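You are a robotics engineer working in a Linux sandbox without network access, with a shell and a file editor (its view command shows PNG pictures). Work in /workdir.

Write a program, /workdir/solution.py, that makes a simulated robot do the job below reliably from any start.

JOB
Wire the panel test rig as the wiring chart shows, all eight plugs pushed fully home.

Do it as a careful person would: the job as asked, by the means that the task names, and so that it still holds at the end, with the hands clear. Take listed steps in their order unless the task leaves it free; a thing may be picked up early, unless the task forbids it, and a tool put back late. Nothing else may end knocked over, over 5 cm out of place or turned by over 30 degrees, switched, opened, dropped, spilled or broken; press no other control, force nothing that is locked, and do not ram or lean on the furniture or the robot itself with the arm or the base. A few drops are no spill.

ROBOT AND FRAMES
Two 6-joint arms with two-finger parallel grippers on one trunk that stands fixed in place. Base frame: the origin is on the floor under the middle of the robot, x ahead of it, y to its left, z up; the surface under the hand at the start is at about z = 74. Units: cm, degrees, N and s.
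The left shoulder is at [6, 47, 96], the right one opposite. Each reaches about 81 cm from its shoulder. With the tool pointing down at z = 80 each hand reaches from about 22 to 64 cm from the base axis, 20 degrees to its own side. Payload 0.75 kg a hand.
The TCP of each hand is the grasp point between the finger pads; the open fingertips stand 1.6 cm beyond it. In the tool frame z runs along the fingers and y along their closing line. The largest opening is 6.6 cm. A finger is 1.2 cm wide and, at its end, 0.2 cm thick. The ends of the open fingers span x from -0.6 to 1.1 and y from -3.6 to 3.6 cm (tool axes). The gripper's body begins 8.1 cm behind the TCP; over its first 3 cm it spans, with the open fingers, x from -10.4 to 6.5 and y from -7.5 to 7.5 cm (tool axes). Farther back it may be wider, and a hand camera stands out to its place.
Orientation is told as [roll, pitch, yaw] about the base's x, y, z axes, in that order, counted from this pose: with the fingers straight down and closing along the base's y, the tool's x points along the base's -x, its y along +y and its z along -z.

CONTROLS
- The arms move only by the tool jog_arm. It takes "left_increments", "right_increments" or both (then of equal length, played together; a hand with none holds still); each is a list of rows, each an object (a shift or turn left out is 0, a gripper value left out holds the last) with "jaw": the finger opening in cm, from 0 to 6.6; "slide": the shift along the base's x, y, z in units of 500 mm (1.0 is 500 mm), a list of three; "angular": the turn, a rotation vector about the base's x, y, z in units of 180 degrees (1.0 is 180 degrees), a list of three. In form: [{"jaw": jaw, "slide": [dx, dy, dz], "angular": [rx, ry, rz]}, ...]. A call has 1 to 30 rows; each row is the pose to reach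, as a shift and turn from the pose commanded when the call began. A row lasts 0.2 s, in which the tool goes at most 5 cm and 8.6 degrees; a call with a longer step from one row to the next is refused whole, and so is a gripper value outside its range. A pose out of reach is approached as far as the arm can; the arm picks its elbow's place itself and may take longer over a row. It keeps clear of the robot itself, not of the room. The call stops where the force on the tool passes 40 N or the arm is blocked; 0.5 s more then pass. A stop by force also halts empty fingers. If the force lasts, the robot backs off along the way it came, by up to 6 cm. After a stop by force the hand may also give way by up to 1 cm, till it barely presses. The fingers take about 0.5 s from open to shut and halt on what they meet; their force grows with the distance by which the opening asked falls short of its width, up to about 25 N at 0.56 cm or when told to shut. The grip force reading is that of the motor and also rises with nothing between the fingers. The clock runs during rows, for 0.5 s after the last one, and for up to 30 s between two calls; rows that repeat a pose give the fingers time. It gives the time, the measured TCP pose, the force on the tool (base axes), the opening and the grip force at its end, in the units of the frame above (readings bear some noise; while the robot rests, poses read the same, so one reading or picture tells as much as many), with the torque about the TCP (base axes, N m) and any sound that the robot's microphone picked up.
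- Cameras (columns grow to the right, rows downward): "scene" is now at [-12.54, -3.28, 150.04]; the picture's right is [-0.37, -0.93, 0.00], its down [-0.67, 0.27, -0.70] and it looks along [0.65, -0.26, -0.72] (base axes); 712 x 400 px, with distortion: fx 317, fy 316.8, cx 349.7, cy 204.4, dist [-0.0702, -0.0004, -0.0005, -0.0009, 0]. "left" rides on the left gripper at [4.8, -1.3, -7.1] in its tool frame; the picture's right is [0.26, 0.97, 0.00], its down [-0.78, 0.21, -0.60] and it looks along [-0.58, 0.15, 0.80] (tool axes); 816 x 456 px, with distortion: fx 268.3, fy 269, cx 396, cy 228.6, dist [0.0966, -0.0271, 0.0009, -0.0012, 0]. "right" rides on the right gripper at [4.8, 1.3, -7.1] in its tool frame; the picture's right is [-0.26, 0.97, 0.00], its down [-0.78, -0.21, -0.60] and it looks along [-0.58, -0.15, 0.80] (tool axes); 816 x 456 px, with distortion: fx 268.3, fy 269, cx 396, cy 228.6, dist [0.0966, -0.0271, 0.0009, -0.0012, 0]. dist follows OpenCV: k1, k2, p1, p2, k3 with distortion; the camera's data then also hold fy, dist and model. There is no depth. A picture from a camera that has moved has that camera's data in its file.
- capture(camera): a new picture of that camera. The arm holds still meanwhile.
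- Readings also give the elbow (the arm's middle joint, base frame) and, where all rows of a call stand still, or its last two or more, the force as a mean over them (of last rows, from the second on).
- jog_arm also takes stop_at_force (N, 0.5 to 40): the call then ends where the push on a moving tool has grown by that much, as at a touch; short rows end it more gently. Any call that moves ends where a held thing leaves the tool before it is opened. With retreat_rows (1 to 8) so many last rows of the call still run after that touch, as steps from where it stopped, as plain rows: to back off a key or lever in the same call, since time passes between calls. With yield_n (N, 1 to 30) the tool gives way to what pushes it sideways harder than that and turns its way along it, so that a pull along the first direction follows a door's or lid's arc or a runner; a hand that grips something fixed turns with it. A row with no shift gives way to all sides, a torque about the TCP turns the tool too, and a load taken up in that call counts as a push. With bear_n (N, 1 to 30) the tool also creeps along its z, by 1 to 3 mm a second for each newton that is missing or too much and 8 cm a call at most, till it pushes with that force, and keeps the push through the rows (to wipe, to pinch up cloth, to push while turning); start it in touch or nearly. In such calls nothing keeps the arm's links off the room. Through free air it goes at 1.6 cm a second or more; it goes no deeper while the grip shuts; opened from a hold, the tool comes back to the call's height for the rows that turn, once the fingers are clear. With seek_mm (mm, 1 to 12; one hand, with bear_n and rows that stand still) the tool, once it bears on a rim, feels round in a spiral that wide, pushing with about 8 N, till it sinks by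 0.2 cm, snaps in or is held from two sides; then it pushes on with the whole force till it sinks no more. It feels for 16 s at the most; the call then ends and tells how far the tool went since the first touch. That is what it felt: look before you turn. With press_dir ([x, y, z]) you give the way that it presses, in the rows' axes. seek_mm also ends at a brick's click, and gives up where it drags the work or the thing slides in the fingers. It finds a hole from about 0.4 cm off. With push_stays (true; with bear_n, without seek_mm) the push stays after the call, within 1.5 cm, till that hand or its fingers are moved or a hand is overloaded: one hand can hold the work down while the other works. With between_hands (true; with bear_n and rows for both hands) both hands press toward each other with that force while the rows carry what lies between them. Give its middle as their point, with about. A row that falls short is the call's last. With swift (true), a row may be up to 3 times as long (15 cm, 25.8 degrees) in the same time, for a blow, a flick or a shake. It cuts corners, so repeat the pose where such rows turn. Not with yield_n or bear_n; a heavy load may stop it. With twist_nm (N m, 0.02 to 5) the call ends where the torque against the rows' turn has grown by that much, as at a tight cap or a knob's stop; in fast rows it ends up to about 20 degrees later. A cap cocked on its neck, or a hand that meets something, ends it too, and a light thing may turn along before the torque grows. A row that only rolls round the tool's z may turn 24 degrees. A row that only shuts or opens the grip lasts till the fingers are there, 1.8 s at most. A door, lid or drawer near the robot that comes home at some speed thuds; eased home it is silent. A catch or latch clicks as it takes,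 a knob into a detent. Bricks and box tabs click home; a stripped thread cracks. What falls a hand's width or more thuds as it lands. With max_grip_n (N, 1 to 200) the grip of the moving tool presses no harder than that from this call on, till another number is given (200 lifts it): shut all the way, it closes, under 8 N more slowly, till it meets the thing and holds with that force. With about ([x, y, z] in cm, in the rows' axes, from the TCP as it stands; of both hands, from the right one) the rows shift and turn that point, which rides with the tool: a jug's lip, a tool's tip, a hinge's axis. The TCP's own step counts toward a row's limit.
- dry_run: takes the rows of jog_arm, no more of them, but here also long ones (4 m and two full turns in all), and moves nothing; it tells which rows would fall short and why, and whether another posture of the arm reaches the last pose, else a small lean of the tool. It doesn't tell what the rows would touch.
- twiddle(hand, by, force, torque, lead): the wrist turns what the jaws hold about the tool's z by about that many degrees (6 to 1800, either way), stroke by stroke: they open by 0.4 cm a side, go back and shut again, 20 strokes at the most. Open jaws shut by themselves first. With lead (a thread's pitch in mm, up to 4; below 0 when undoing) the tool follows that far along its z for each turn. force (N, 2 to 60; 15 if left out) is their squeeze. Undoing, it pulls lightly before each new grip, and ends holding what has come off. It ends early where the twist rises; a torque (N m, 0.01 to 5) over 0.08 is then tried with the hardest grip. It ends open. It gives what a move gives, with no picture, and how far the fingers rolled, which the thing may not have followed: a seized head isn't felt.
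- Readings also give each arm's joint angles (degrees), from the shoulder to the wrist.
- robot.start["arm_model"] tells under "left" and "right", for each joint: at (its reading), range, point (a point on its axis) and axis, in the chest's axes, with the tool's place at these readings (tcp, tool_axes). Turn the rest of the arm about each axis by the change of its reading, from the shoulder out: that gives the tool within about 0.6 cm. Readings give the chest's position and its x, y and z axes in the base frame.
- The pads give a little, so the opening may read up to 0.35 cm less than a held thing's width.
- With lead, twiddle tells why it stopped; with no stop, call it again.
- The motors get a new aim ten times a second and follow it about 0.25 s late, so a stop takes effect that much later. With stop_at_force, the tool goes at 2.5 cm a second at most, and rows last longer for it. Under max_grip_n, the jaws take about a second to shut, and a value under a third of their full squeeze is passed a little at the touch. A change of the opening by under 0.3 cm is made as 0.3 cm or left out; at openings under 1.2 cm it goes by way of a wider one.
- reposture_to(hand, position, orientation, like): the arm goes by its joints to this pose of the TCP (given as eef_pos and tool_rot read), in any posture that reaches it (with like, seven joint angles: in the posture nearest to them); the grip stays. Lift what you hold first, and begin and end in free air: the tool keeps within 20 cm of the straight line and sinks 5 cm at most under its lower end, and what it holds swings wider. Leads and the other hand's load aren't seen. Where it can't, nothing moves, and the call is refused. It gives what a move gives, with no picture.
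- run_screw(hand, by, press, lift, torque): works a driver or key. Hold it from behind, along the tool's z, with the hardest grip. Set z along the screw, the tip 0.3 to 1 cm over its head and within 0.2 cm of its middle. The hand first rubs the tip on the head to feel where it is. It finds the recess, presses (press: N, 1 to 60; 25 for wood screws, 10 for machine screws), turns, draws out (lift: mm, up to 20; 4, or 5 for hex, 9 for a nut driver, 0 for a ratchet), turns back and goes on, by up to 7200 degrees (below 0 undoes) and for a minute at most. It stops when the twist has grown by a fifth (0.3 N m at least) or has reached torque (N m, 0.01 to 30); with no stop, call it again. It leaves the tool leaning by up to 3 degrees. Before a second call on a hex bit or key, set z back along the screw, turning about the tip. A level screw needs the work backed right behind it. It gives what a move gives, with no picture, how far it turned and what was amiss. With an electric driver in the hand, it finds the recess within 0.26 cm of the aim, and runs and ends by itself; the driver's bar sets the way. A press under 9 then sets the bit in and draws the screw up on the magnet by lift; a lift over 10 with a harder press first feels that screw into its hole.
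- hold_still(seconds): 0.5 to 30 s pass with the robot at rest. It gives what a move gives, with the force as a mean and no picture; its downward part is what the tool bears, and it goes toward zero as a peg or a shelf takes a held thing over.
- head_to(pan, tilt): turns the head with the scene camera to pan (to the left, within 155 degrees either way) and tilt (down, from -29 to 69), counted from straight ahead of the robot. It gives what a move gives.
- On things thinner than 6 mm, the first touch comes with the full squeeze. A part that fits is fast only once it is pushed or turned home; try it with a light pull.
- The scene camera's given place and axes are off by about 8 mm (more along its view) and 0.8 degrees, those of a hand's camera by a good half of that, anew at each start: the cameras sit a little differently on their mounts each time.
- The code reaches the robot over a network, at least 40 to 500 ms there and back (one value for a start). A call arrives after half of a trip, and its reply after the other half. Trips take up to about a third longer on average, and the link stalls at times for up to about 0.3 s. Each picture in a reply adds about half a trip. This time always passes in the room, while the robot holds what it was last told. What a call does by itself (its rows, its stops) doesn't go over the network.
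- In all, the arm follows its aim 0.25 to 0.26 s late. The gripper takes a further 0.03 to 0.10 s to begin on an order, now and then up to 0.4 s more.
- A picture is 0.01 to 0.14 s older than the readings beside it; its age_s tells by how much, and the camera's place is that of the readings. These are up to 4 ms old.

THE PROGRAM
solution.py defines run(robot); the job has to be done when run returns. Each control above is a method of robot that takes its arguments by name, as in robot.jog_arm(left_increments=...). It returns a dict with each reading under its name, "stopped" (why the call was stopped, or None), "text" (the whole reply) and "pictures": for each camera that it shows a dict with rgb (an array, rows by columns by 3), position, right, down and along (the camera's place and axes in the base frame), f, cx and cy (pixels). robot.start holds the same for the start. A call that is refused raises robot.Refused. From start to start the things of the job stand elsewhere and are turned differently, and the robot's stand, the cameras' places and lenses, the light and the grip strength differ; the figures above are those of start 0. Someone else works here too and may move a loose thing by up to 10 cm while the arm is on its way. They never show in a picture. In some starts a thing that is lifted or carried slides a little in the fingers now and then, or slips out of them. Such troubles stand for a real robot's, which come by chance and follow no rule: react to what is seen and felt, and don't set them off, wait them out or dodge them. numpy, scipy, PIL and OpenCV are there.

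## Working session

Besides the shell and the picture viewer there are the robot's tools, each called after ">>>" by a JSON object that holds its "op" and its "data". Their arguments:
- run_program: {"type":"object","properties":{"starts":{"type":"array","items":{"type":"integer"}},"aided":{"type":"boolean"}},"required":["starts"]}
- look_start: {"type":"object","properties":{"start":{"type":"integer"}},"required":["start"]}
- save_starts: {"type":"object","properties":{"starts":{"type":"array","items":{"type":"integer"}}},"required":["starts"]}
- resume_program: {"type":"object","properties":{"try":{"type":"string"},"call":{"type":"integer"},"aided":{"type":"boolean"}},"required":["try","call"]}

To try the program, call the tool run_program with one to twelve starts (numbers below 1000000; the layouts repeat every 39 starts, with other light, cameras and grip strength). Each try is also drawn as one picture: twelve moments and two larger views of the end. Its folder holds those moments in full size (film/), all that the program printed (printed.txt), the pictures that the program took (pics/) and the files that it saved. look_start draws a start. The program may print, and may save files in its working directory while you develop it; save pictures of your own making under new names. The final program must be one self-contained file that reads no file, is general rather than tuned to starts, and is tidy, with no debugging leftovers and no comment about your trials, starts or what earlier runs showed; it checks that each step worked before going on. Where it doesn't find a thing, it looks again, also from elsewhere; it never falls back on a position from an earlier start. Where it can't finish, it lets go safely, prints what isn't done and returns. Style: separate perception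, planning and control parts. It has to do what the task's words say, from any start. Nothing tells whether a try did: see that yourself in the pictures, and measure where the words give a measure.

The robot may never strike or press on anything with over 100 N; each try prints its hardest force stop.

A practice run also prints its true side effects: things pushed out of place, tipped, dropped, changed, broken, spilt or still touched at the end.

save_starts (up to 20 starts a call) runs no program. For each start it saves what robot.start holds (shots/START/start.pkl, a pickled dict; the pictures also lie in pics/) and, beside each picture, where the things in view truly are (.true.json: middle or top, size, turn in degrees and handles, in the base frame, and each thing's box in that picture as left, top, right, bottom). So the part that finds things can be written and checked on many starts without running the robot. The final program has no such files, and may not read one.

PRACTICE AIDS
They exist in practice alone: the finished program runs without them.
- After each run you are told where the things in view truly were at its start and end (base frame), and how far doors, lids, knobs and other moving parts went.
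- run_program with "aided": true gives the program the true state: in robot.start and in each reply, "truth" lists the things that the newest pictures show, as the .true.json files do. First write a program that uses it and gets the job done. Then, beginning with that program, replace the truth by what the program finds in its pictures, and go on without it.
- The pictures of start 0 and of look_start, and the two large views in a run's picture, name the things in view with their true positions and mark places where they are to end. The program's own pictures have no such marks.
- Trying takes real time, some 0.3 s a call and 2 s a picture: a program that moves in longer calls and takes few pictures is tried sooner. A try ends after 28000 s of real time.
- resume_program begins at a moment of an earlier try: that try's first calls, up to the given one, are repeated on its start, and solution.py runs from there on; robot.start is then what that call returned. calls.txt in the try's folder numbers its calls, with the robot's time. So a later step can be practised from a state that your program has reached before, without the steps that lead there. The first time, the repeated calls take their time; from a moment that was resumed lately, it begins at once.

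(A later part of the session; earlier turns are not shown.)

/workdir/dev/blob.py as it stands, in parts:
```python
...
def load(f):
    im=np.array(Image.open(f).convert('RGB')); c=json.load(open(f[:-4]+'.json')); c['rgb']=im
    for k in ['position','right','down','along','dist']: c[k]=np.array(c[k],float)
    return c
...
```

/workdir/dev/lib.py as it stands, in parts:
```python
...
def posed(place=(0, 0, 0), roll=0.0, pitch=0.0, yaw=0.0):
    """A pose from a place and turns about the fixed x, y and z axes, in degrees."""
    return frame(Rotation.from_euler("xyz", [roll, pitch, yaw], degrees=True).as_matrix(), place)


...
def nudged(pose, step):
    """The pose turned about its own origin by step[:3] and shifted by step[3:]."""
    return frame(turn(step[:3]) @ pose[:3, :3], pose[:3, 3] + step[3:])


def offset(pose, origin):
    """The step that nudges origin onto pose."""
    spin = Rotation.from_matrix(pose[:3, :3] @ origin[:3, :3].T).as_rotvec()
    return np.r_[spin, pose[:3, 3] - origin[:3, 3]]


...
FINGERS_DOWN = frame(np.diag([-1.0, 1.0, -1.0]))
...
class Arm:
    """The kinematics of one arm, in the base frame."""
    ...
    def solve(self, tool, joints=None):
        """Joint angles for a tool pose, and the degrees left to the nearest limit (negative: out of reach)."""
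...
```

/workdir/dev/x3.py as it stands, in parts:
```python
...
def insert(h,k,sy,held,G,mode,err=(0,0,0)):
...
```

>>> {"op": "run_program", "data": {"starts": [37], "aided": true}}

```text
start 37: the program ran to its end; ended at 683 s after 359 calls; force stops 0; side effects: none; picture: runs/014_start37/film.png
truly, at the start (base frame, cm): blue signal lead middle [33.7, 19.5, 75.3]; blue plug middle [43.8, 24.0, 75.6], turned -90.0 degrees; blue plug middle [43.8, 15.0, 75.6], turned -90.0 degrees; red power lead middle [33.7, 1.5, 75.3]; red plug middle [43.9, 6.0, 75.6], turned -90.0 degrees; red plug middle [43.9, -3.0, 75.6], turned -90.0 degrees; white lamp lead middle [33.7, -16.5, 75.3]; white plug middle [43.8, -12.0, 75.6], turned -90.0 degrees; white plug middle [43.8, -21.0, 75.6], turned -90.0 degrees; yellow keypad lead middle [33.7, -34.5, 75.3]; yellow plug middle [44.1, -30.0, 75.6], turned -90.0 degrees; yellow plug middle [44.1, -39.0, 75.6], turned -90.0 degrees; panel test rig middle [42.8, -7.5, 78.3], turned -90.0 degrees; wiring chart middle [74.1, 1.4, 87.3], turned -79.0 degrees
truly, at the end (base frame, cm): blue signal lead middle [40.8, -17.6, 76.5]; blue plug middle [50.5, -9.3, 78.2], turned -90.0 degrees; blue plug middle [50.5, -25.5, 78.2], turned -90.0 degrees; red power lead middle [41.1, 10.8, 76.3]; red plug middle [50.7, 20.0, 78.2], turned -89.0 degrees; red plug middle [50.6, 1.5, 78.2], turned -90.0 degrees; white lamp lead middle [40.9, -23.3, 76.6]; white plug middle [50.5, -14.7, 78.2], turned -90.0 degrees; white plug middle [50.5, -32.5, 78.1], turned -90.0 degrees; yellow keypad lead middle [40.7, 3.1, 76.5]; yellow plug middle [50.9, 10.0, 78.2], turned -90.0 degrees; yellow plug middle [50.8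, -3.7, 78.2], turned -90.0 degrees; panel test rig middle [43.0, -7.5, 78.3], turned -90.0 degrees

   #316 pic69 r like 0.913 ink 6.1 [ 0.01 -0.01  0.05  0.02  0.01 -0.  ] 
#316 t=586 pic69 survey w(-6.4,-13.6,3,q1.0) w(-6.4,-13.5,4,q0.9)
MOVE white right lean 20 (-6.39 -13.63 0.60 | 0.1 0.1 3.3) -> (0.00 -25.00 3.20 | 0.0 0.0 0.0) end 1
   #318 pic70 r like 0.984 ink 3.4 [ 0.08 -0.05  0.02 -0.01  0.03  0.  ] 
   hover (-6.44 -13.52 0.59 | -0.2 0.2 4.0) q1.00 TRUE (-1.45 -7.20 3.20|0 91) (-7.85 -13.60 0.60|4 90)
   #322 took gap 1.5 held [ 0.    0.18  0.   -0.17  0.   -0.2 ]
   #325 pic71 r like 0.993 ink 1.7 [ 0.02 -0.01  0.08  0.06  0.02  0.01] 
   heldfit q0.75
   held change [ 0.06  1.3  -0.01 -0.01  0.   -0.02] plug (-2.60 -25.32 2.83 | -0.0 1.8 -0.3) TRUE (-1.45 -7.20 3.20|0 91) (-4.05 -25.30 2.80|-1 90)
   creep (-1.21 -24.91 3.21 | 0.1 -0.1 0.0)
   creep (-0.83 -24.98 3.19 | -0.1 0.4 0.1)
   before press (-0.83 -24.98 3.19 | -0.1 0.4 0.1) F 13
   #333 press True -0.76/14 -0.56/14 -0.45/17 -0.12/15* -0.07/7 (-0.07 -25.01 3.26 | -0.0 -0.3 -0.1) 1.5
   #337 pic72 r like 0.982 ink 3.9 [ 0.15 -0.06  0.06  0.    0.03  0.02] 
   inspect white (-0.03 -24.99 3.20 | -0.3 -0.2 -0.2) q0.86 TRUE (-1.45 -7.20 3.20|0 91) (-1.45 -25.00 3.10|0 92)
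   #340 pic73 r like 0.988 ink 7.7 [-0.18  0.15 -0.1   0.01 -0.08 -0.07] 
   inspect red (-0.02 9.01 3.20 | 28.7 0.1 -0.5) q1.00 TRUE (-1.25 27.50 3.20|1 91) (-1.35 9.00 3.20|0 91)
   #343 pic74 r like 0.990 ink 7.7 [-0.04  0.01 -0.1   0.02  0.02 -0.02] 
   inspect white (-0.02 -7.20 3.21 | 0.3 -0.2 0.2) q0.87 TRUE (-1.45 -7.20 3.20|0 91) (-1.45 -25.00 3.10|0 92)
   #346 pic75 r like 0.986 ink 11.7 [-0.06  0.07 -0.02 -0.02  0.    0.  ] 
   inspect blue (0.00 -1.80 3.20 | 0.6 -0.1 0.3) q1.00 TRUE (-1.45 -1.80 3.20|0 91) (-1.45 -18.00 3.20|0 90)
   #349 pic76 r like 0.984 ink 7.5 [0.04 0.07 0.03 0.05 0.02 0.03] 
   inspect blue (0.01 -18.00 3.20 | 0.2 -0.2 -0.1) q1.00 TRUE (-1.45 -1.80 3.20|0 91) (-1.45 -18.00 3.20|0 90)
   #352 pic77 l like 0.991 ink 3.6 [-0.06 -0.02  0.08 -0.02 -0.01 -0.07] 
   inspect red (-0.00 27.50 3.20 | 1.1 -0.0 0.8) q1.00 TRUE (-1.25 27.50 3.20|1 91) (-1.35 9.00 3.20|0 91)
   #355 pic78 r like 0.990 ink 8.9 [-0.02 -0.02 -0.04 -0.01 -0.01  0.01] 
   inspect yellow (-0.01 3.80 3.20 | 11.2 0.1 -0.4) q1.00 TRUE (-1.05 17.50 3.20|0 90) (-1.15 3.80 3.20|0 90)
   #358 pic79 l like 0.991 ink 5.3 [-0.04  0.13 -0.04 -0.01  0.03  0.01] 
   inspect yellow (0.02 17.51 3.20 | 2.7 -0.1 0.3) q1.00 TRUE (-1.05 17.50 3.20|0 90) (-1.15 3.80 3.20|0 90)
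All eight plugs are home.
calls 359 pics 79 cpu 41 time 682.8
```

```bash
cd /workdir; grep -v "like 0.9\|heldfit\|creep\|took" runs/014_start37/printed.txt | cut -c1-210 | sed 's/survey.*//' | head -110
```

```text
rig (52.50 -7.33 75.28 | 0.0 0.0 0.1) true (51.75 -7.50 75.00 | 0.0 0.0 0.0)
#13 t=23 pic6 
#15 t=23 pic8 
MOVE red right lean 20 (-6.44 4.48 0.65 | -0.0 0.0 -0.5) -> (0.00 9.00 3.20 | 30.0 0.0 0.0) end 1
   hover (-6.48 4.50 0.65 | -0.2 0.1 -0.1) q1.00 TRUE (-7.85 13.50 0.60|0 90) (-7.85 4.50 0.60|0 90)
   held change [-0.03 -0.26  0.02 -0.01  0.   -0.03] plug (-2.42 8.61 2.44 | 29.1 0.6 0.1) TRUE (-7.85 13.50 0.60|0 90) (-3.75 8.60 2.40|0 89)
   before press (-0.82 9.08 3.09 | 29.8 0.5 -0.1) F 14
   #33 press True -0.82/14 -0.56/7 -0.47/20 -0.38/22 0.01/25* -0.01/1 (-0.01 9.07 3.15 | 30.3 -0.1 -0.2) 1.2
   inspect red (-0.03 9.02 3.20 | 29.8 0.1 -0.6) q1.00 TRUE (-7.85 13.60 0.60|-4 90) (-1.35 9.00 3.10|0 92)
#40 t=70 pic13 
MOVE white right lean 20 (-6.46 -4.55 0.60 | 0.0 0.1 -1.1) -> (0.00 -7.20 3.20 | 0.0 0.0 0.0) end 0
   hover (-6.52 -4.50 0.60 | -0.1 0.2 -0.1) q0.99 TRUE (-7.85 -4.50 0.60|0 90) (-7.85 -13.50 0.60|0 90)
   held change [ 0.03  1.28 -0.06  0.01  0.   -0.02] plug (-2.56 -7.47 2.83 | -0.0 1.9 -0.4) TRUE (-3.85 -7.50 2.80|0 89) (-7.85 -13.50 0.60|0 90)
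   before press (-0.96 -7.14 3.17 | 0.1 0.7 -0.3) F 12
   #58 press True -0.71/10 -0.59/15 -0.50/18 -0.47/22 -0.04/14* -0.03/2 (-0.03 -7.17 3.17 | 0.2 -0.1 -0.4) 1.5
   inspect white (-0.02 -7.20 3.20 | 0.3 -0.1 -0.0) q0.86 TRUE (-1.35 -7.20 3.20|0 91) (-7.85 -13.50 0.60|3 90)
#65 t=113 pic18 
MOVE blue left lean 20 (-6.47 22.46 0.60 | -0.1 0.0 -0.6) -> (-12.61 9.46 0.60 | 0.0 0.0 -22.5) end None
   hover (-6.51 22.49 0.60 | -0.1 0.1 -0.1) q1.00 TRUE (-7.95 31.50 0.60|0 90) (-7.95 22.50 0.60|0 90)
#78 t=139 pic21 
MOVE blue left lean 20 (-6.40 31.59 0.60 | -0.2 0.1 13.0) -> (-7.50 18.00 0.60 | 0.0 0.0 0.0) end None
   hover (-6.46 31.60 0.60 | -0.1 0.1 13.5) q1.00 TRUE (-7.85 31.30 0.60|13 90) (-13.75 10.20 0.60|-30 89)
#91 t=166 pic24 
MOVE blue left lean 20 (-12.51 9.45 0.60 | -0.1 0.1 -36.3) -> (-15.03 1.72 0.60 | 0.0 0.0 -11.6) end None
   hover (-12.51 9.50 0.59 | -0.0 0.3 -35.5) q1.00 TRUE (-8.65 17.50 0.60|-27 90) (-13.65 10.30 0.60|-36 89)
#104 t=192 pic27 
MOVE blue left lean 20 (-7.29 17.17 0.60 | -0.0 0.0 -0.1) -> (-12.50 10.00 0.60 | 0.0 0.0 0.0) end None
   hover (-7.31 17.23 0.60 | -0.1 0.1 0.7) q1.00 TRUE (-8.75 17.20 0.60|1 90) (-16.25 2.00 0.60|-22 90)
#117 t=219 pic30 
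MOVE blue right lean 20 (-14.97 1.53 0.60 | -0.1 -0.1 -28.2) -> (-12.59 -10.49 0.60 | 0.0 0.0 -20.3) end None
   hover (-15.02 1.49 0.59 | 0.1 0.2 -29.1) q1.00 TRUE (-13.55 10.30 0.60|-16 88) (-16.25 2.20 0.60|-29 90)
#130 t=246 pic33 
MOVE blue right lean 20 (-11.65 9.91 0.60 | 0.1 0.0 13.2) -> (0.00 -1.80 3.20 | 0.0 0.0 0.0) end 0
   hover (-11.68 10.01 0.59 | -0.0 0.2 14.6) q1.00 TRUE (-13.05 9.60 0.60|15 88) (-13.75 -10.00 0.70|-22 88)
   held change [ 0.24  0.15 -0.02  0.11 -0.    0.02] plug (-2.48 -2.07 2.80 | -0.2 0.8 -0.4) TRUE (-3.85 -2.10 2.80|0 88) (-13.75 -10.10 0.60|-21 89)
   before press (-0.83 -1.65 3.24 | -0.2 0.3 0.0) F 12
   #145 press False -0.83/12 -0.82/16 -0.81/10 (-0.81 -1.65 3.22 | -0.2 0.3 0.1) 2.49
   held change [ 0.17 -2.26  0.   -0.   -0.    0.08] plug (-2.52 -1.39 4.35 | 0.8 -3.1 0.1) TRUE (-3.95 -1.40 4.30|0 92) (-13.75 -10.20 0.60|-23 89)
   before press (-0.85 -1.69 3.24 | 0.2 0.3 -0.0) F 10
   #158 press True -0.82/7 -0.75/9 -0.64/13 -0.50/15 -0.40/17 0.04/25* 0.04/4 (0.04 -1.81 3.21 | -0.0 -0.2 -0.2) 2.49
   inspect blue (0.03 -1.80 3.19 | 0.6 0.2 0.0) q1.00 TRUE (-1.35 -1.80 3.20|0 89) (-13.45 -10.90 0.60|-30 89)
#165 t=308 pic39 
MOVE blue right lean 20 (-12.27 -11.70 0.59 | 0.2 0.3 -29.9) -> (0.00 -18.00 3.20 | 0.0 0.0 0.0) end 1
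   hover (-12.29 -11.65 0.59 | 0.2 0.4 -29.9) q1.00 TRUE (-1.35 -1.80 3.20|0 89) (-13.45 -10.90 0.60|-30 89)
   held change [ 0.15 -0.74 -0.05  0.09 -0.   -0.01] plug (-2.49 -18.21 2.82 | 0.2 -0.3 -0.4) TRUE (-1.35 -1.80 3.20|0 90) (-3.85 -18.20 2.80|-1 90)
   before press (-0.87 -17.82 3.22 | -0.2 0.5 0.1) F 12
   #183 press True -0.83/11 -0.63/14 -0.46/18 -0.37/21 0.04/21* 0.03/6 (0.03 -18.00 3.22 | 0.2 -0.4 0.2) 2.49
   inspect blue (0.02 -18.00 3.20 | 0.3 -0.0 0.0) q1.00 TRUE (-1.35 -1.80 3.20|0 90) (-1.35 -18.00 3.20|0 90)
#190 t=352 pic44 
MOVE red left lean 20 (-6.44 13.44 0.65 | 0.0 0.1 -4.3) -> (0.00 27.50 3.20 | 0.0 0.0 0.0) end 0
   hover (-6.45 13.48 0.65 | 0.4 0.1 -4.4) q1.00 TRUE (-7.75 13.60 0.60|-5 90) (-1.35 9.00 3.20|1 91)
   held change [ 0.05  0.46 -0.07  0.02 -0.   -0.03] plug (-2.48 27.66 2.70 | 0.1 0.8 0.1) TRUE (-3.85 27.70 2.70|0 90) (-1.35 9.00 3.20|1 91)
   before press (-0.86 27.36 3.15 | 0.6 0.6 -0.3) F 11
   #208 press True -0.66/10 -0.51/14 -0.49/17 -0.40/18 -0.01/20* -0.01/5 (-0.01 27.48 3.21 | -0.2 -0.3 0.1) 1.2
   inspect red (-0.01 27.50 3.20 | 0.9 -0.0 0.6) q1.00 TRUE (-1.35 27.50 3.20|0 91) (-1.35 9.00 3.20|1 91)
#215 t=395 pic49 
MOVE yellow right lean 20 (-6.55 -22.57 0.60 | -0.1 0.0 -1.3) -> (-10.11 -9.46 0.60 | 0.0 0.0 22.6) end None
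   hover (-6.52 -22.52 0.60 | -0.4 0.1 -0.5) q0.99 TRUE (-7.65 -22.50 0.60|0 90) (-7.65 -31.50 0.60|0 90)
#228 t=422 pic52 
MOVE yellow right lean 20 (-6.51 -31.68 0.60 | -0.1 0.0 -21.9) -> (-15.00 -18.00 0.60 | 0.0 0.0 0.0) end None
   hover (-6.49 -31.64 0.60 | -0.4 0.1 -20.1) q0.99 TRUE (-10.95 -9.80 0.60|26 88) (-7.55 -31.20 0.60|-20 90)
#241 t=448 pic55 
MOVE yellow right lean 20 (-10.06 -9.61 0.60 | -0.0 0.1 15.3) -> (-15.19 8.70 0.60 | 0.0 0.0 30.0) end None
   hover (-10.06 -9.58 0.60 | -0.3 0.1 12.9) q0.96 TRUE (-11.15 -9.90 0.60|13 88) (-16.05 -18.20 0.60|2 90)
#254 t=476 pic58 
MOVE yellow right lean 20 (-14.69 -18.62 0.60 | 0.1 0.0 -33.6) -> (0.00 3.80 3.20 | 15.0 0.0 0.0) end 1
   hover (-14.75 -18.64 0.60 | -0.4 0.1 -34.2) q0.96 TRUE (-15.95 8.10 0.60|37 90) (-15.65 -18.00 0.60|-34 90)
   held change [-0.04  0.19  0.05 -0.02  0.   -0.09] plug (-3.11 4.29 2.85 | 15.0 0.3 0.4) TRUE (-15.95 8.20 0.60|33 90) (-4.15 4.30 2.80|0 90)
   before press (-1.22 3.94 3.14 | 14.3 0.8 -0.0) F 16
   #272 press True -0.67/10 -0.54/16 -0.46/19 -0.42/20 0.01/23* 0.04/5 (0.04 3.89 3.18 | 15.1 -0.3 -0.1) 1.11
   inspect yellow (-0.02 3.80 3.20 | 11.9 0.1 -0.7) q1.00 TRUE (-15.55 9.40 0.60|41 90) (-1.15 3.80 3.20|0 91)
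#279 t=521 pic63 
MOVE yellow left lean 20 (-14.78 10.23 0.60 | 0.1 0.1 42.5) -> (0.00 17.50 3.20 | 0.0 0.0 0.0) end 0
   hover (-14.79 10.20 0.60 | 0.4 0.1 41.5) q0.97 TRUE (-15.55 9.40 0.60|41 90) (-1.15 3.80 3.20|0 91)
   held change [ 0.04  0.14 -0.08  0.05 -0.    0.01] plug (-2.75 17.67 2.74 | 0.1 0.4 0.1) TRUE (-3.85 17.70 2.70|0 90) (-1.15 3.80 3.20|0 91)
   before press (-1.30 17.38 3.12 | 0.4 0.6 0.1) F 14
   #294 press False -1.29/13 -1.28/18 -1.24/11 (-1.24 17.33 3.02 | 0.0 0.5 0.3) 1.11
   held change [-0.05 -6.64  0.15 -0.02  0.    0.23] plug (-2.93 17.07 4.56 | -1.1 -7.4 0.1) TRUE (-4.15 17.10 4.40|1 97) (-1.25 3.80 3.20|0 91)
   before press (-1.21 17.32 3.14 | 0.5 0.7 0.2) F 16
   #309 press True -1.20/14 -1.17/12 -1.16/17 -0.54/14 -0.54/25 -0.51/30 -0.46/28 0.37/25* 0.37/1 (0.37 17.45 3.23 | -0.1 -0.7 0.0) 1.11
   inspect yellow (0.01 17.51 3.20 | 3.4 -0.0 0.5) q1.00 TRUE (-1.05 17.50 3.20|0 90) (-1.15 3.80 3.20|0 91)
#316 t=586 pic69 
MOVE white right lean 20 (-6.39 -13.63 0.60 | 0.1 0.1 3.3) -> (0.00 -25.00 3.20 | 0.0 0.0 0.0) end 1
   hover (-6.44 -13.52 0.59 | -0.2 0.2 4.0) q1.00 TRUE (-1.45 -7.20 3.20|0 91) (-7.85 -13.60 0.60|4 90)
   held change [ 0.06  1.3  -0.01 -0.01  0.   -0.02] plug (-2.60 -25.32 2.83 | -0.0 1.8 -0.3) TRUE (-1.45 -7.20 3.20|0 91) (-4.05 -25.30 2.80|-1 90)
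   before press (-0.83 -24.98 3.19 | -0.1 0.4 0.1) F 13
   #333 press True -0.76/14 -0.56/14 -0.45/17 -0.12/15* -0.07/7 (-0.07 -25.01 3.26 | -0.0 -0.3 -0.1) 1.5
   inspect white (-0.03 -24.99 3.20 | -0.3 -0.2 -0.2) q0.86 TRUE (-1.45 -7.20 3.20|0 91) (-1.45 -25.00 3.10|0 92)
   inspect red (-0.02 9.01 3.20 | 28.7 0.1 -0.5) q1.00 TRUE (-1.25 27.50 3.20|1 91) (-1.35 9.00 3.20|0 91)
   inspect white (-0.02 -7.20 3.21 | 0.3 -0.2 0.2) q0.87 TRUE (-1.45 -7.20 3.20|0 91) (-1.45 -25.00 3.10|0 92)
   inspect blue (0.00 -1.80 3.20 | 0.6 -0.1 0.3) q1.00 TRUE (-1.45 -1.80 3.20|0 91) (-1.45 -18.00 3.20|0 90)
   inspect blue (0.01 -18.00 3.20 | 0.2 -0.2 -0.1) q1.00 TRUE (-1.45 -1.80 3.20|0 91) (-1.45 -18.00 3.20|0 90)
   inspect red (-0.00 27.50 3.20 | 1.1 -0.0 0.8) q1.00 TRUE (-1.25 27.50 3.20|1 91) (-1.35 9.00 3.20|0 91)
   inspect yellow (-0.01 3.80 3.20 | 11.2 0.1 -0.4) q1.00 TRUE (-1.05 17.50 3.20|0 90) (-1.15 3.80 3.20|0 90)
   inspect yellow (0.02 17.51 3.20 | 2.7 -0.1 0.3) q1.00 TRUE (-1.05 17.50 3.20|0 90) (-1.15 3.80 3.20|0 90)
All eight plugs are home.
calls 359 pics 79 cpu 41 time 682.8
```

View /workdir/runs/014_start37/film.png

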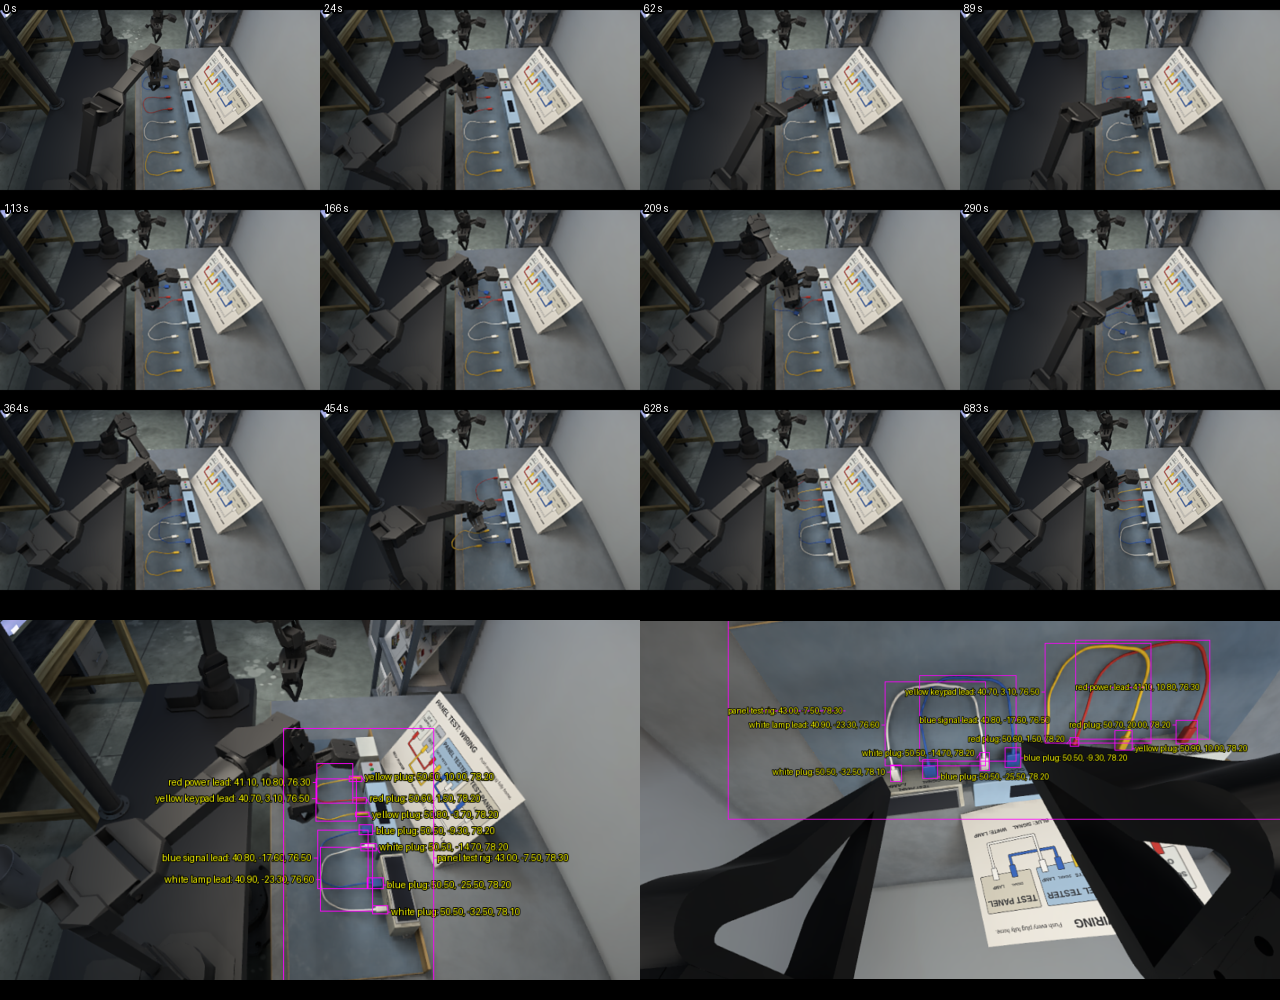

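```bash
cd /workdir; grep "creep\|before press" runs/014_start37/printed.txt | cut -c1-70 | paste - - - | awk '{$1=$1};1' | sed 's/before press.*F/F/'; cat > dev/t18.py <<'E'
import sys; sys.path.insert(0,'dev')
from rv import *
rn=glob.glob(f'runs/{sys.argv[1]}*')[0]; L=pickle.load(open(f'{rn}/log.pkl','rb')); side=sys.argv[2]; a,b=map(int,sys.argv[3:5])
st=L[0][2]; A=Arm(st,side)
def tool(o): return posed(o[side+'_eef_pos'],*o[side+'_tool_rot'])@FINGERS_DOWN
cmd=tool(st); 
for i,(n,kw,o) in enumerate(L):
    if n!='jog_arm' or side+'_increments' not in kw: continue
    r=kw[side+'_increments'][-1]; cmd=nudged(cmd,np.r_[np.array(r['angular'])*np.pi,np.array(r['slide'])*50])
    if o['stopped']: cmd=tool(o)
    if a<=i<=b:
        q=np.radians(o[side+'_joint angles'])[A.used]; q0,_=A.solve(tool(o),q); qc,_=A.solve(cmd,q)
        print(i,len(kw[side+'_increments']),'meas',np.array(o[side+'_eef_pos']),np.array(o[side+'_tool_rot']),'cmd-meas',offset(cmd,tool(o))[3:],'dq',np.degrees(qc-q0),'F',np.array(o[side+'_force']))
E
python3 dev/t18.py 014 left 284 310
```

```text
creep (-1.34 9.14 3.21 | 29.9 -0.2 0.3) creep (-0.82 9.08 3.09 | 29.8 0.5 -0.1) F 14
creep (-1.13 -7.17 3.18 | -0.3 -0.0 0.2) creep (-0.96 -7.14 3.17 | 0.1 0.7 -0.3) F 12
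creep (-1.25 -1.70 3.30 | 0.1 0.1 -0.1) creep (-0.83 -1.65 3.24 | -0.2 0.3 0.0) F 12
creep (-1.11 -1.75 3.15 | -0.0 -0.0 0.2) creep (-0.85 -1.69 3.24 | 0.2 0.3 -0.0) F 10
creep (-1.22 -17.96 3.16 | -0.1 0.1 -0.0) creep (-0.87 -17.82 3.22 | -0.2 0.5 0.1) F 12
creep (-1.26 27.40 3.10 | -0.2 0.1 0.2) creep (-0.86 27.36 3.15 | 0.6 0.6 -0.3) F 11
creep (-1.67 3.69 3.03 | 15.0 -0.1 0.2) creep (-1.22 3.94 3.14 | 14.3 0.8 -0.0) F 16
creep (-1.68 17.48 3.22 | 0.2 0.1 0.2) creep (-1.30 17.38 3.12 | 0.4 0.6 0.1) F 14
creep (-1.65 17.52 3.18 | 0.2 0.1 -0.2) creep (-1.21 17.32 3.14 | 0.5 0.7 0.2) F 16
creep (-1.21 -24.91 3.21 | 0.1 -0.1 0.0) creep (-0.83 -24.98 3.19 | -0.1 0.4 0.1) F 13
284 3 meas [35.87  1.5  76.99] [  1.9 -21.6  37.1] cmd-meas [ 0.41 -0.23  0.27] dq [-0.63 -0.15 -0.58  0.99 -0.45 -0.26] F [-4.6  8.2  1.6]
285 2 meas [35.95  1.49 77.04] [  2.1 -21.5  37.5] cmd-meas [ 0.33 -0.22  0.22] dq [-0.49 -0.46  0.18  0.74 -1.11 -0.28] F [-4.2  8.   2.3]
286 16 meas [45.63  9.8  79.87] [  1.9 -19.5  -5.3] cmd-meas [ 0.37 -0.08 -0.13] dq [-0.31  0.78 -1.3   0.5   0.63  0.03] F [ 0.  -1.9  1.6]
287 5 meas [47.29 10.14 79.03] [  2.8 -20.   -4.7] cmd-meas [ 0.55 -0.29  0.35] dq [-0.23  0.63 -2.03  0.46  1.22 -0.32] F [-5.2  4.7  1. ]
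289 7 meas [47.96  9.97 79.48] [  3.1 -20.4  -4.7] cmd-meas [ 0.53 -0.28  0.35] dq [-0.3   0.48 -1.71  0.66  0.72 -0.6 ] F [-5.7  5.8  1.3]
290 4 meas [48.36  9.94 79.5 ] [  3.  -20.3  -4.7] cmd-meas [ 0.55 -0.25  0.32] dq [-0.38  0.36 -1.39  0.69  0.24 -0.73] F [-5.2  5.6  1. ]
291 7 meas [48.75  9.85 79.41] [  3.2 -19.8  -4.8] cmd-meas [ 1.33 -0.13  0.38] dq [-1.05  0.83 -2.29  0.65 -0.22 -1.39] F [-13.6  10.1   5.5]
292 3 meas [48.76  9.84 79.4 ] [  3.2 -19.6  -5. ] cmd-meas [1.96 0.27 0.71] dq [-1.63  0.43 -1.95 -0.13 -1.02 -0.68] F [-12.9   5.9   5.9]
293 3 meas [48.77  9.81 79.39] [  3.  -19.6  -4.8] cmd-meas [2.59 0.68 1.03] dq [-2.23  0.12 -1.78 -0.89 -1.61 -0.3 ] F [-17.7   9.9   6.4]
294 4 meas [48.8   9.8  79.31] [  2.8 -19.9  -4.5] cmd-meas [ 1.29 -0.08  0.48] dq [-0.93  0.37 -1.43 -0.06 -0.96 -0.85] F [-11.4   5.7   8. ]
295 7 meas [48.15 10.46 78.5 ] [  3.  -20.8  -5.1] cmd-meas [ 0.28 -0.57  1.46] dq [ 0.1  -1.3  -0.45  0.44  0.09 -0.19] F [ 6.9 -5.  -2.8]
296 9 meas [47.14  9.54 80.6 ] [  1.8 -21.3  -4.6] cmd-meas [ 0.57 -0.14  0.34] dq [-0.45  0.33 -1.38  0.59  0.49 -0.85] F [-5.   4.1  0.5]
298 7 meas [48.09 10.16 79.46] [  2.6 -13.8  -4.7] cmd-meas [ 0.58 -0.27  0.33] dq [-0.33  0.61 -1.89  0.51  0.77 -0.49] F [-5.1  5.3  1.1]
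299 4 meas [48.55 10.05 79.42] [  2.7 -13.7  -4.8] cmd-meas [ 0.58 -0.3   0.35] dq [-0.33  0.52 -1.74  0.54  0.52 -0.26] F [-6.5  5.6  1.3]
300 7 meas [49.    9.84 79.4 ] [  3.  -13.1  -4.4] cmd-meas [ 1.27 -0.11  0.38] dq [-0.96  0.74 -2.13  0.48 -0.31 -0.94] F [-15.6  12.5   7.5]
301 3 meas [49.01  9.82 79.38] [  2.8 -13.   -4.3] cmd-meas [1.92 0.32 0.71] dq [-1.55  0.28 -1.73 -0.17 -1.14 -0.75] F [-13.9   7.5   7.8]
302 3 meas [49.04  9.79 79.27] [  2.6 -13.2  -4.3] cmd-meas [2.55 0.76 1.14] dq [-2.17 -0.1  -1.71 -0.65 -1.44 -0.69] F [-12.4   3.5   6.7]
303 3 meas [49.04  9.76 79.19] [  2.5 -13.3  -4.4] cmd-meas [3.24 1.19 1.54] dq [-2.82 -0.33 -1.92 -1.13 -1.66 -0.58] F [-17.1   4.9   5.9]
304 3 meas [49.64  9.89 79.2 ] [  1.9 -14.2  -4.2] cmd-meas [3.3  1.47 1.84] dq [-2.93 -0.54 -2.11 -1.37 -0.87 -0.34] F [-13.6   1.9   3.9]
305 3 meas [49.64  9.89 79.21] [  2.1 -14.1  -4.3] cmd-meas [4.25 1.88 2.16] dq [-3.78  0.01 -3.73 -1.47 -0.3  -0.83] F [-24.6  10.1   1.5]
306 3 meas [49.68  9.88 79.23] [  2.5 -13.7  -4.4] cmd-meas [4.86 2.3  2.46] dq [-4.4  -0.27 -3.63 -1.81 -1.   -0.73] F [-30.4  12.2   0.2]
307 3 meas [49.73  9.88 79.24] [  2.7 -13.7  -4.6] cmd-meas [5.51 2.71 2.77] dq [-5.08 -0.37 -3.94 -1.94 -1.31 -0.68] F [-28.3   8.4   1.5]
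308 3 meas [50.55  9.95 79.45] [  2.3 -14.5  -4.5] cmd-meas [5.39 3.06 2.88] dq [-5.19 -0.71 -3.47 -1.93 -1.16 -0.29] F [-25.4   5.6  -2.2]
309 4 meas [50.55  9.98 79.44] [  2.4 -14.5  -4.5] cmd-meas [ 0.19 -0.38  0.29] dq [ 0.06 -0.11 -0.29  0.19 -0.6  -0.12] F [-0.9  0.6  6.9]
310 2 meas [50.7   9.81 79.46] [  2.  -15.   -4.6] cmd-meas [ 0.04 -0.21  0.27] dq [ 0.05 -0.13 -0.3   0.27  0.07 -0.1 ] F [ 1.  -1.3  2.1]
```

```bash
cd /workdir; for r in "23 29" "48 53" "139 158" "174 179" "263 268" "324 329"; do python3 dev/t18.py 014 right $r | sed 's/meas \[[^]]*\] \[[^]]*\] cmd/cmd/'; echo; done
```

```text
23 5 cmd-meas [0.8 0.2 0.1] dq [-0.37  1.02 -2.14 -0.5   0.69  0.17] F [-6.8 -6.8  1.4]
25 7 cmd-meas [0.77 0.25 0.11] dq [-0.27  1.19 -2.63 -0.92  1.28  0.72] F [-6.3 -6.3  2.3]
26 4 cmd-meas [0.86 0.12 0.11] dq [-0.45  1.19 -2.62 -0.53  1.35  0.6 ] F [-6.3 -6.9  2.2]
27 6 cmd-meas [1.16 0.05 0.19] dq [-0.69  1.3  -2.84 -0.39  1.03  0.04] F [-14.2 -12.2   6.5]
28 3 cmd-meas [ 2.04 -0.47  0.55] dq [-1.43  1.02 -2.73 -1.06  0.32  0.64] F [-13.7  -9.9   2.9]
29 3 cmd-meas [ 2.67 -1.    0.88] dq [-2.19  0.72 -2.73 -0.76  0.38  0.47] F [-7.4 -1.6  0.7]

48 5 cmd-meas [ 0.72  0.17 -0.2 ] dq [-0.17  1.42 -2.22 -0.47  1.06  0.29] F [-5.1 -4.9  1.6]
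50 6 cmd-meas [ 0.63  0.29 -0.21] dq [-0.07  1.44 -2.27 -0.19  1.05  0.35] F [-5.9 -4.1  0.4]
51 4 cmd-meas [ 0.6   0.27 -0.2 ] dq [-0.14  1.32 -2.08  0.    0.82  0.46] F [-6.2 -4.2  1. ]
52 5 cmd-meas [ 1.05  0.22 -0.19] dq [-0.36  1.65 -2.57 -0.64  0.5   0.37] F [-12.1  -9.    5.2]
53 3 cmd-meas [ 1.36 -0.06  0.13] dq [-0.75  1.24 -2.38 -0.91  0.28  0.72] F [-9.6 -5.5  1.4]

140 7 cmd-meas [ 0.66  0.18 -0.01] dq [-0.17  1.34 -2.55 -0.32  1.39  0.08] F [-6.3 -6.4  1.4]
141 4 cmd-meas [ 0.75  0.07 -0.11] dq [-0.31  1.42 -2.48 -0.4   1.17 -0.1 ] F [-7.  -7.6  1.5]
142 6 cmd-meas [ 1.07 -0.08 -0.17] dq [-0.63  1.52 -2.48 -0.56  0.63 -0.2 ] F [-11.5 -10.3   6.2]
143 3 cmd-meas [ 1.71 -0.49  0.16] dq [-1.28  1.26 -2.5  -0.98  0.28  0.06] F [-12.2  -8.2   3.1]
144 3 cmd-meas [ 2.34 -0.89  0.5 ] dq [-1.92  1.03 -2.57 -1.38 -0.06  0.27] F [-15.6  -5.3   4.2]
145 4 cmd-meas [ 1.05 -0.07 -0.15] dq [-0.57  1.31 -2.04 -0.82  0.16  0.32] F [-10.1  -5.3   6.8]
146 6 cmd-meas [0.32 0.64 1.01] dq [ 0.39 -0.18 -1.61 -0.38  1.09  0.65] F [ 7.3  6.3 -2.3]
147 8 cmd-meas [ 0.71  0.22 -0.05] dq [-0.3   1.41 -2.62  0.04  1.26 -0.22] F [-6.1 -6.2 -0.5]
149 7 cmd-meas [0.7  0.17 0.03] dq [-0.29  1.35 -2.68 -0.03  1.4  -0.01] F [-6.8 -7.1  1.2]
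150 4 cmd-meas [0.65 0.12 0.08] dq [-0.29  1.22 -2.53 -0.03  1.41  0.17] F [-7.3 -5.6  0.6]
151 5 cmd-meas [0.99 0.02 0.03] dq [-0.52  1.63 -3.17 -0.31  1.53 -0.01] F [-9.9 -7.5  1.4]
152 3 cmd-meas [ 1.61 -0.38  0.34] dq [-1.13  1.21 -2.81 -0.84  0.73  0.24] F [-7.2 -2.5  1.5]
153 3 cmd-meas [ 2.22 -0.75  0.68] dq [-1.67  0.98 -2.9  -1.39  0.45  0.5 ] F [-9.4 -1.8  1.1]
154 3 cmd-meas [ 2.83 -1.13  0.99] dq [-2.29  0.83 -3.13 -1.64  0.25  0.68] F [-12.7  -4.5  -1.4]
155 3 cmd-meas [ 3.45 -1.58  1.35] dq [-2.95  0.8  -3.69 -1.84  0.53  0.07] F [-14.7  -4.3  -2.7]
156 3 cmd-meas [ 4.12 -2.01  1.66] dq [-3.69  0.43 -3.42 -2.04 -0.46  0.29] F [-17.4  -5.2  -0.5]
157 3 cmd-meas [ 4.45 -2.37  1.98] dq [-4.07  0.28 -3.71 -2.22 -0.15  0.31] F [-24.6  -8.4  -2.3]
158 4 cmd-meas [0.59 0.18 0.05] dq [-0.14  0.87 -1.69 -0.45  0.39  0.33] F [-3.5 -0.3  4.7]

175 6 cmd-meas [ 0.67  0.06 -0.37] dq [-0.02  1.49 -1.82 -1.06  0.76  1.05] F [-5.5 -2.   0.8]
176 4 cmd-meas [ 0.74  0.02 -0.34] dq [-0.12  1.44 -1.79 -1.07  0.61  0.96] F [-5.  -3.1  1.1]
177 5 cmd-meas [ 1.09 -0.15 -0.39] dq [-0.48  1.66 -1.97 -1.36  0.05  0.99] F [-12.2  -3.6   6. ]
178 3 cmd-meas [ 1.49 -0.26 -0.02] dq [-0.82  1.35 -2.09 -1.63 -0.36  1.38] F [-11.2  -3.7   5.9]
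179 3 cmd-meas [ 1.78 -0.31  0.34] dq [-0.98  1.04 -2.23 -1.94 -0.51  1.6 ] F [-13.6  -4.3   2.4]

264 6 cmd-meas [0.69 0.14 0.01] dq [-0.28  1.15 -2.31 -0.27  1.23  0.03] F [-7.5 -5.4  0.9]
265 4 cmd-meas [0.71 0.25 0.19] dq [-0.21  1.24 -2.88 -0.21  1.81  0.18] F [-6.2 -6.7  1.6]
266 7 cmd-meas [1.4  0.12 0.19] dq [-0.83  1.56 -3.23 -0.06  0.7  -0.44] F [-16.4 -13.6   6.1]
267 3 cmd-meas [ 1.64 -0.35  0.55] dq [-1.21  0.91 -2.69 -0.37  0.86  0.01] F [-9.9 -5.9  1.8]
268 3 cmd-meas [ 2.55 -0.82  0.87] dq [-2.    0.84 -2.9  -0.95  0.16  0.15] F [-16.3 -10.9   2.2]

324 6 cmd-meas [ 0.63 -0.02 -0.47] dq [ 0.13  1.58 -1.63 -1.92  0.66  2.13] F [-6.1 -0.5  1. ]
326 6 cmd-meas [ 0.69 -0.06 -0.38] dq [-0.06  1.41 -1.49 -1.66  0.35  1.63] F [-5.8 -1.4  1.3]
327 5 cmd-meas [ 0.76 -0.14 -0.4 ] dq [-0.18  1.51 -1.67 -1.54  0.52  1.39] F [-5.5 -1.5  1.4]
328 5 cmd-meas [ 1.07 -0.16 -0.4 ] dq [-0.34  1.78 -2.09 -1.68  0.26  1.45] F [-12.9  -3.5   7.7]
329 3 cmd-meas [ 1.42 -0.19 -0.06] dq [-0.5   1.42 -2.02 -2.38 -0.52  2.26] F [-13.5  -3.4   5.2]
```

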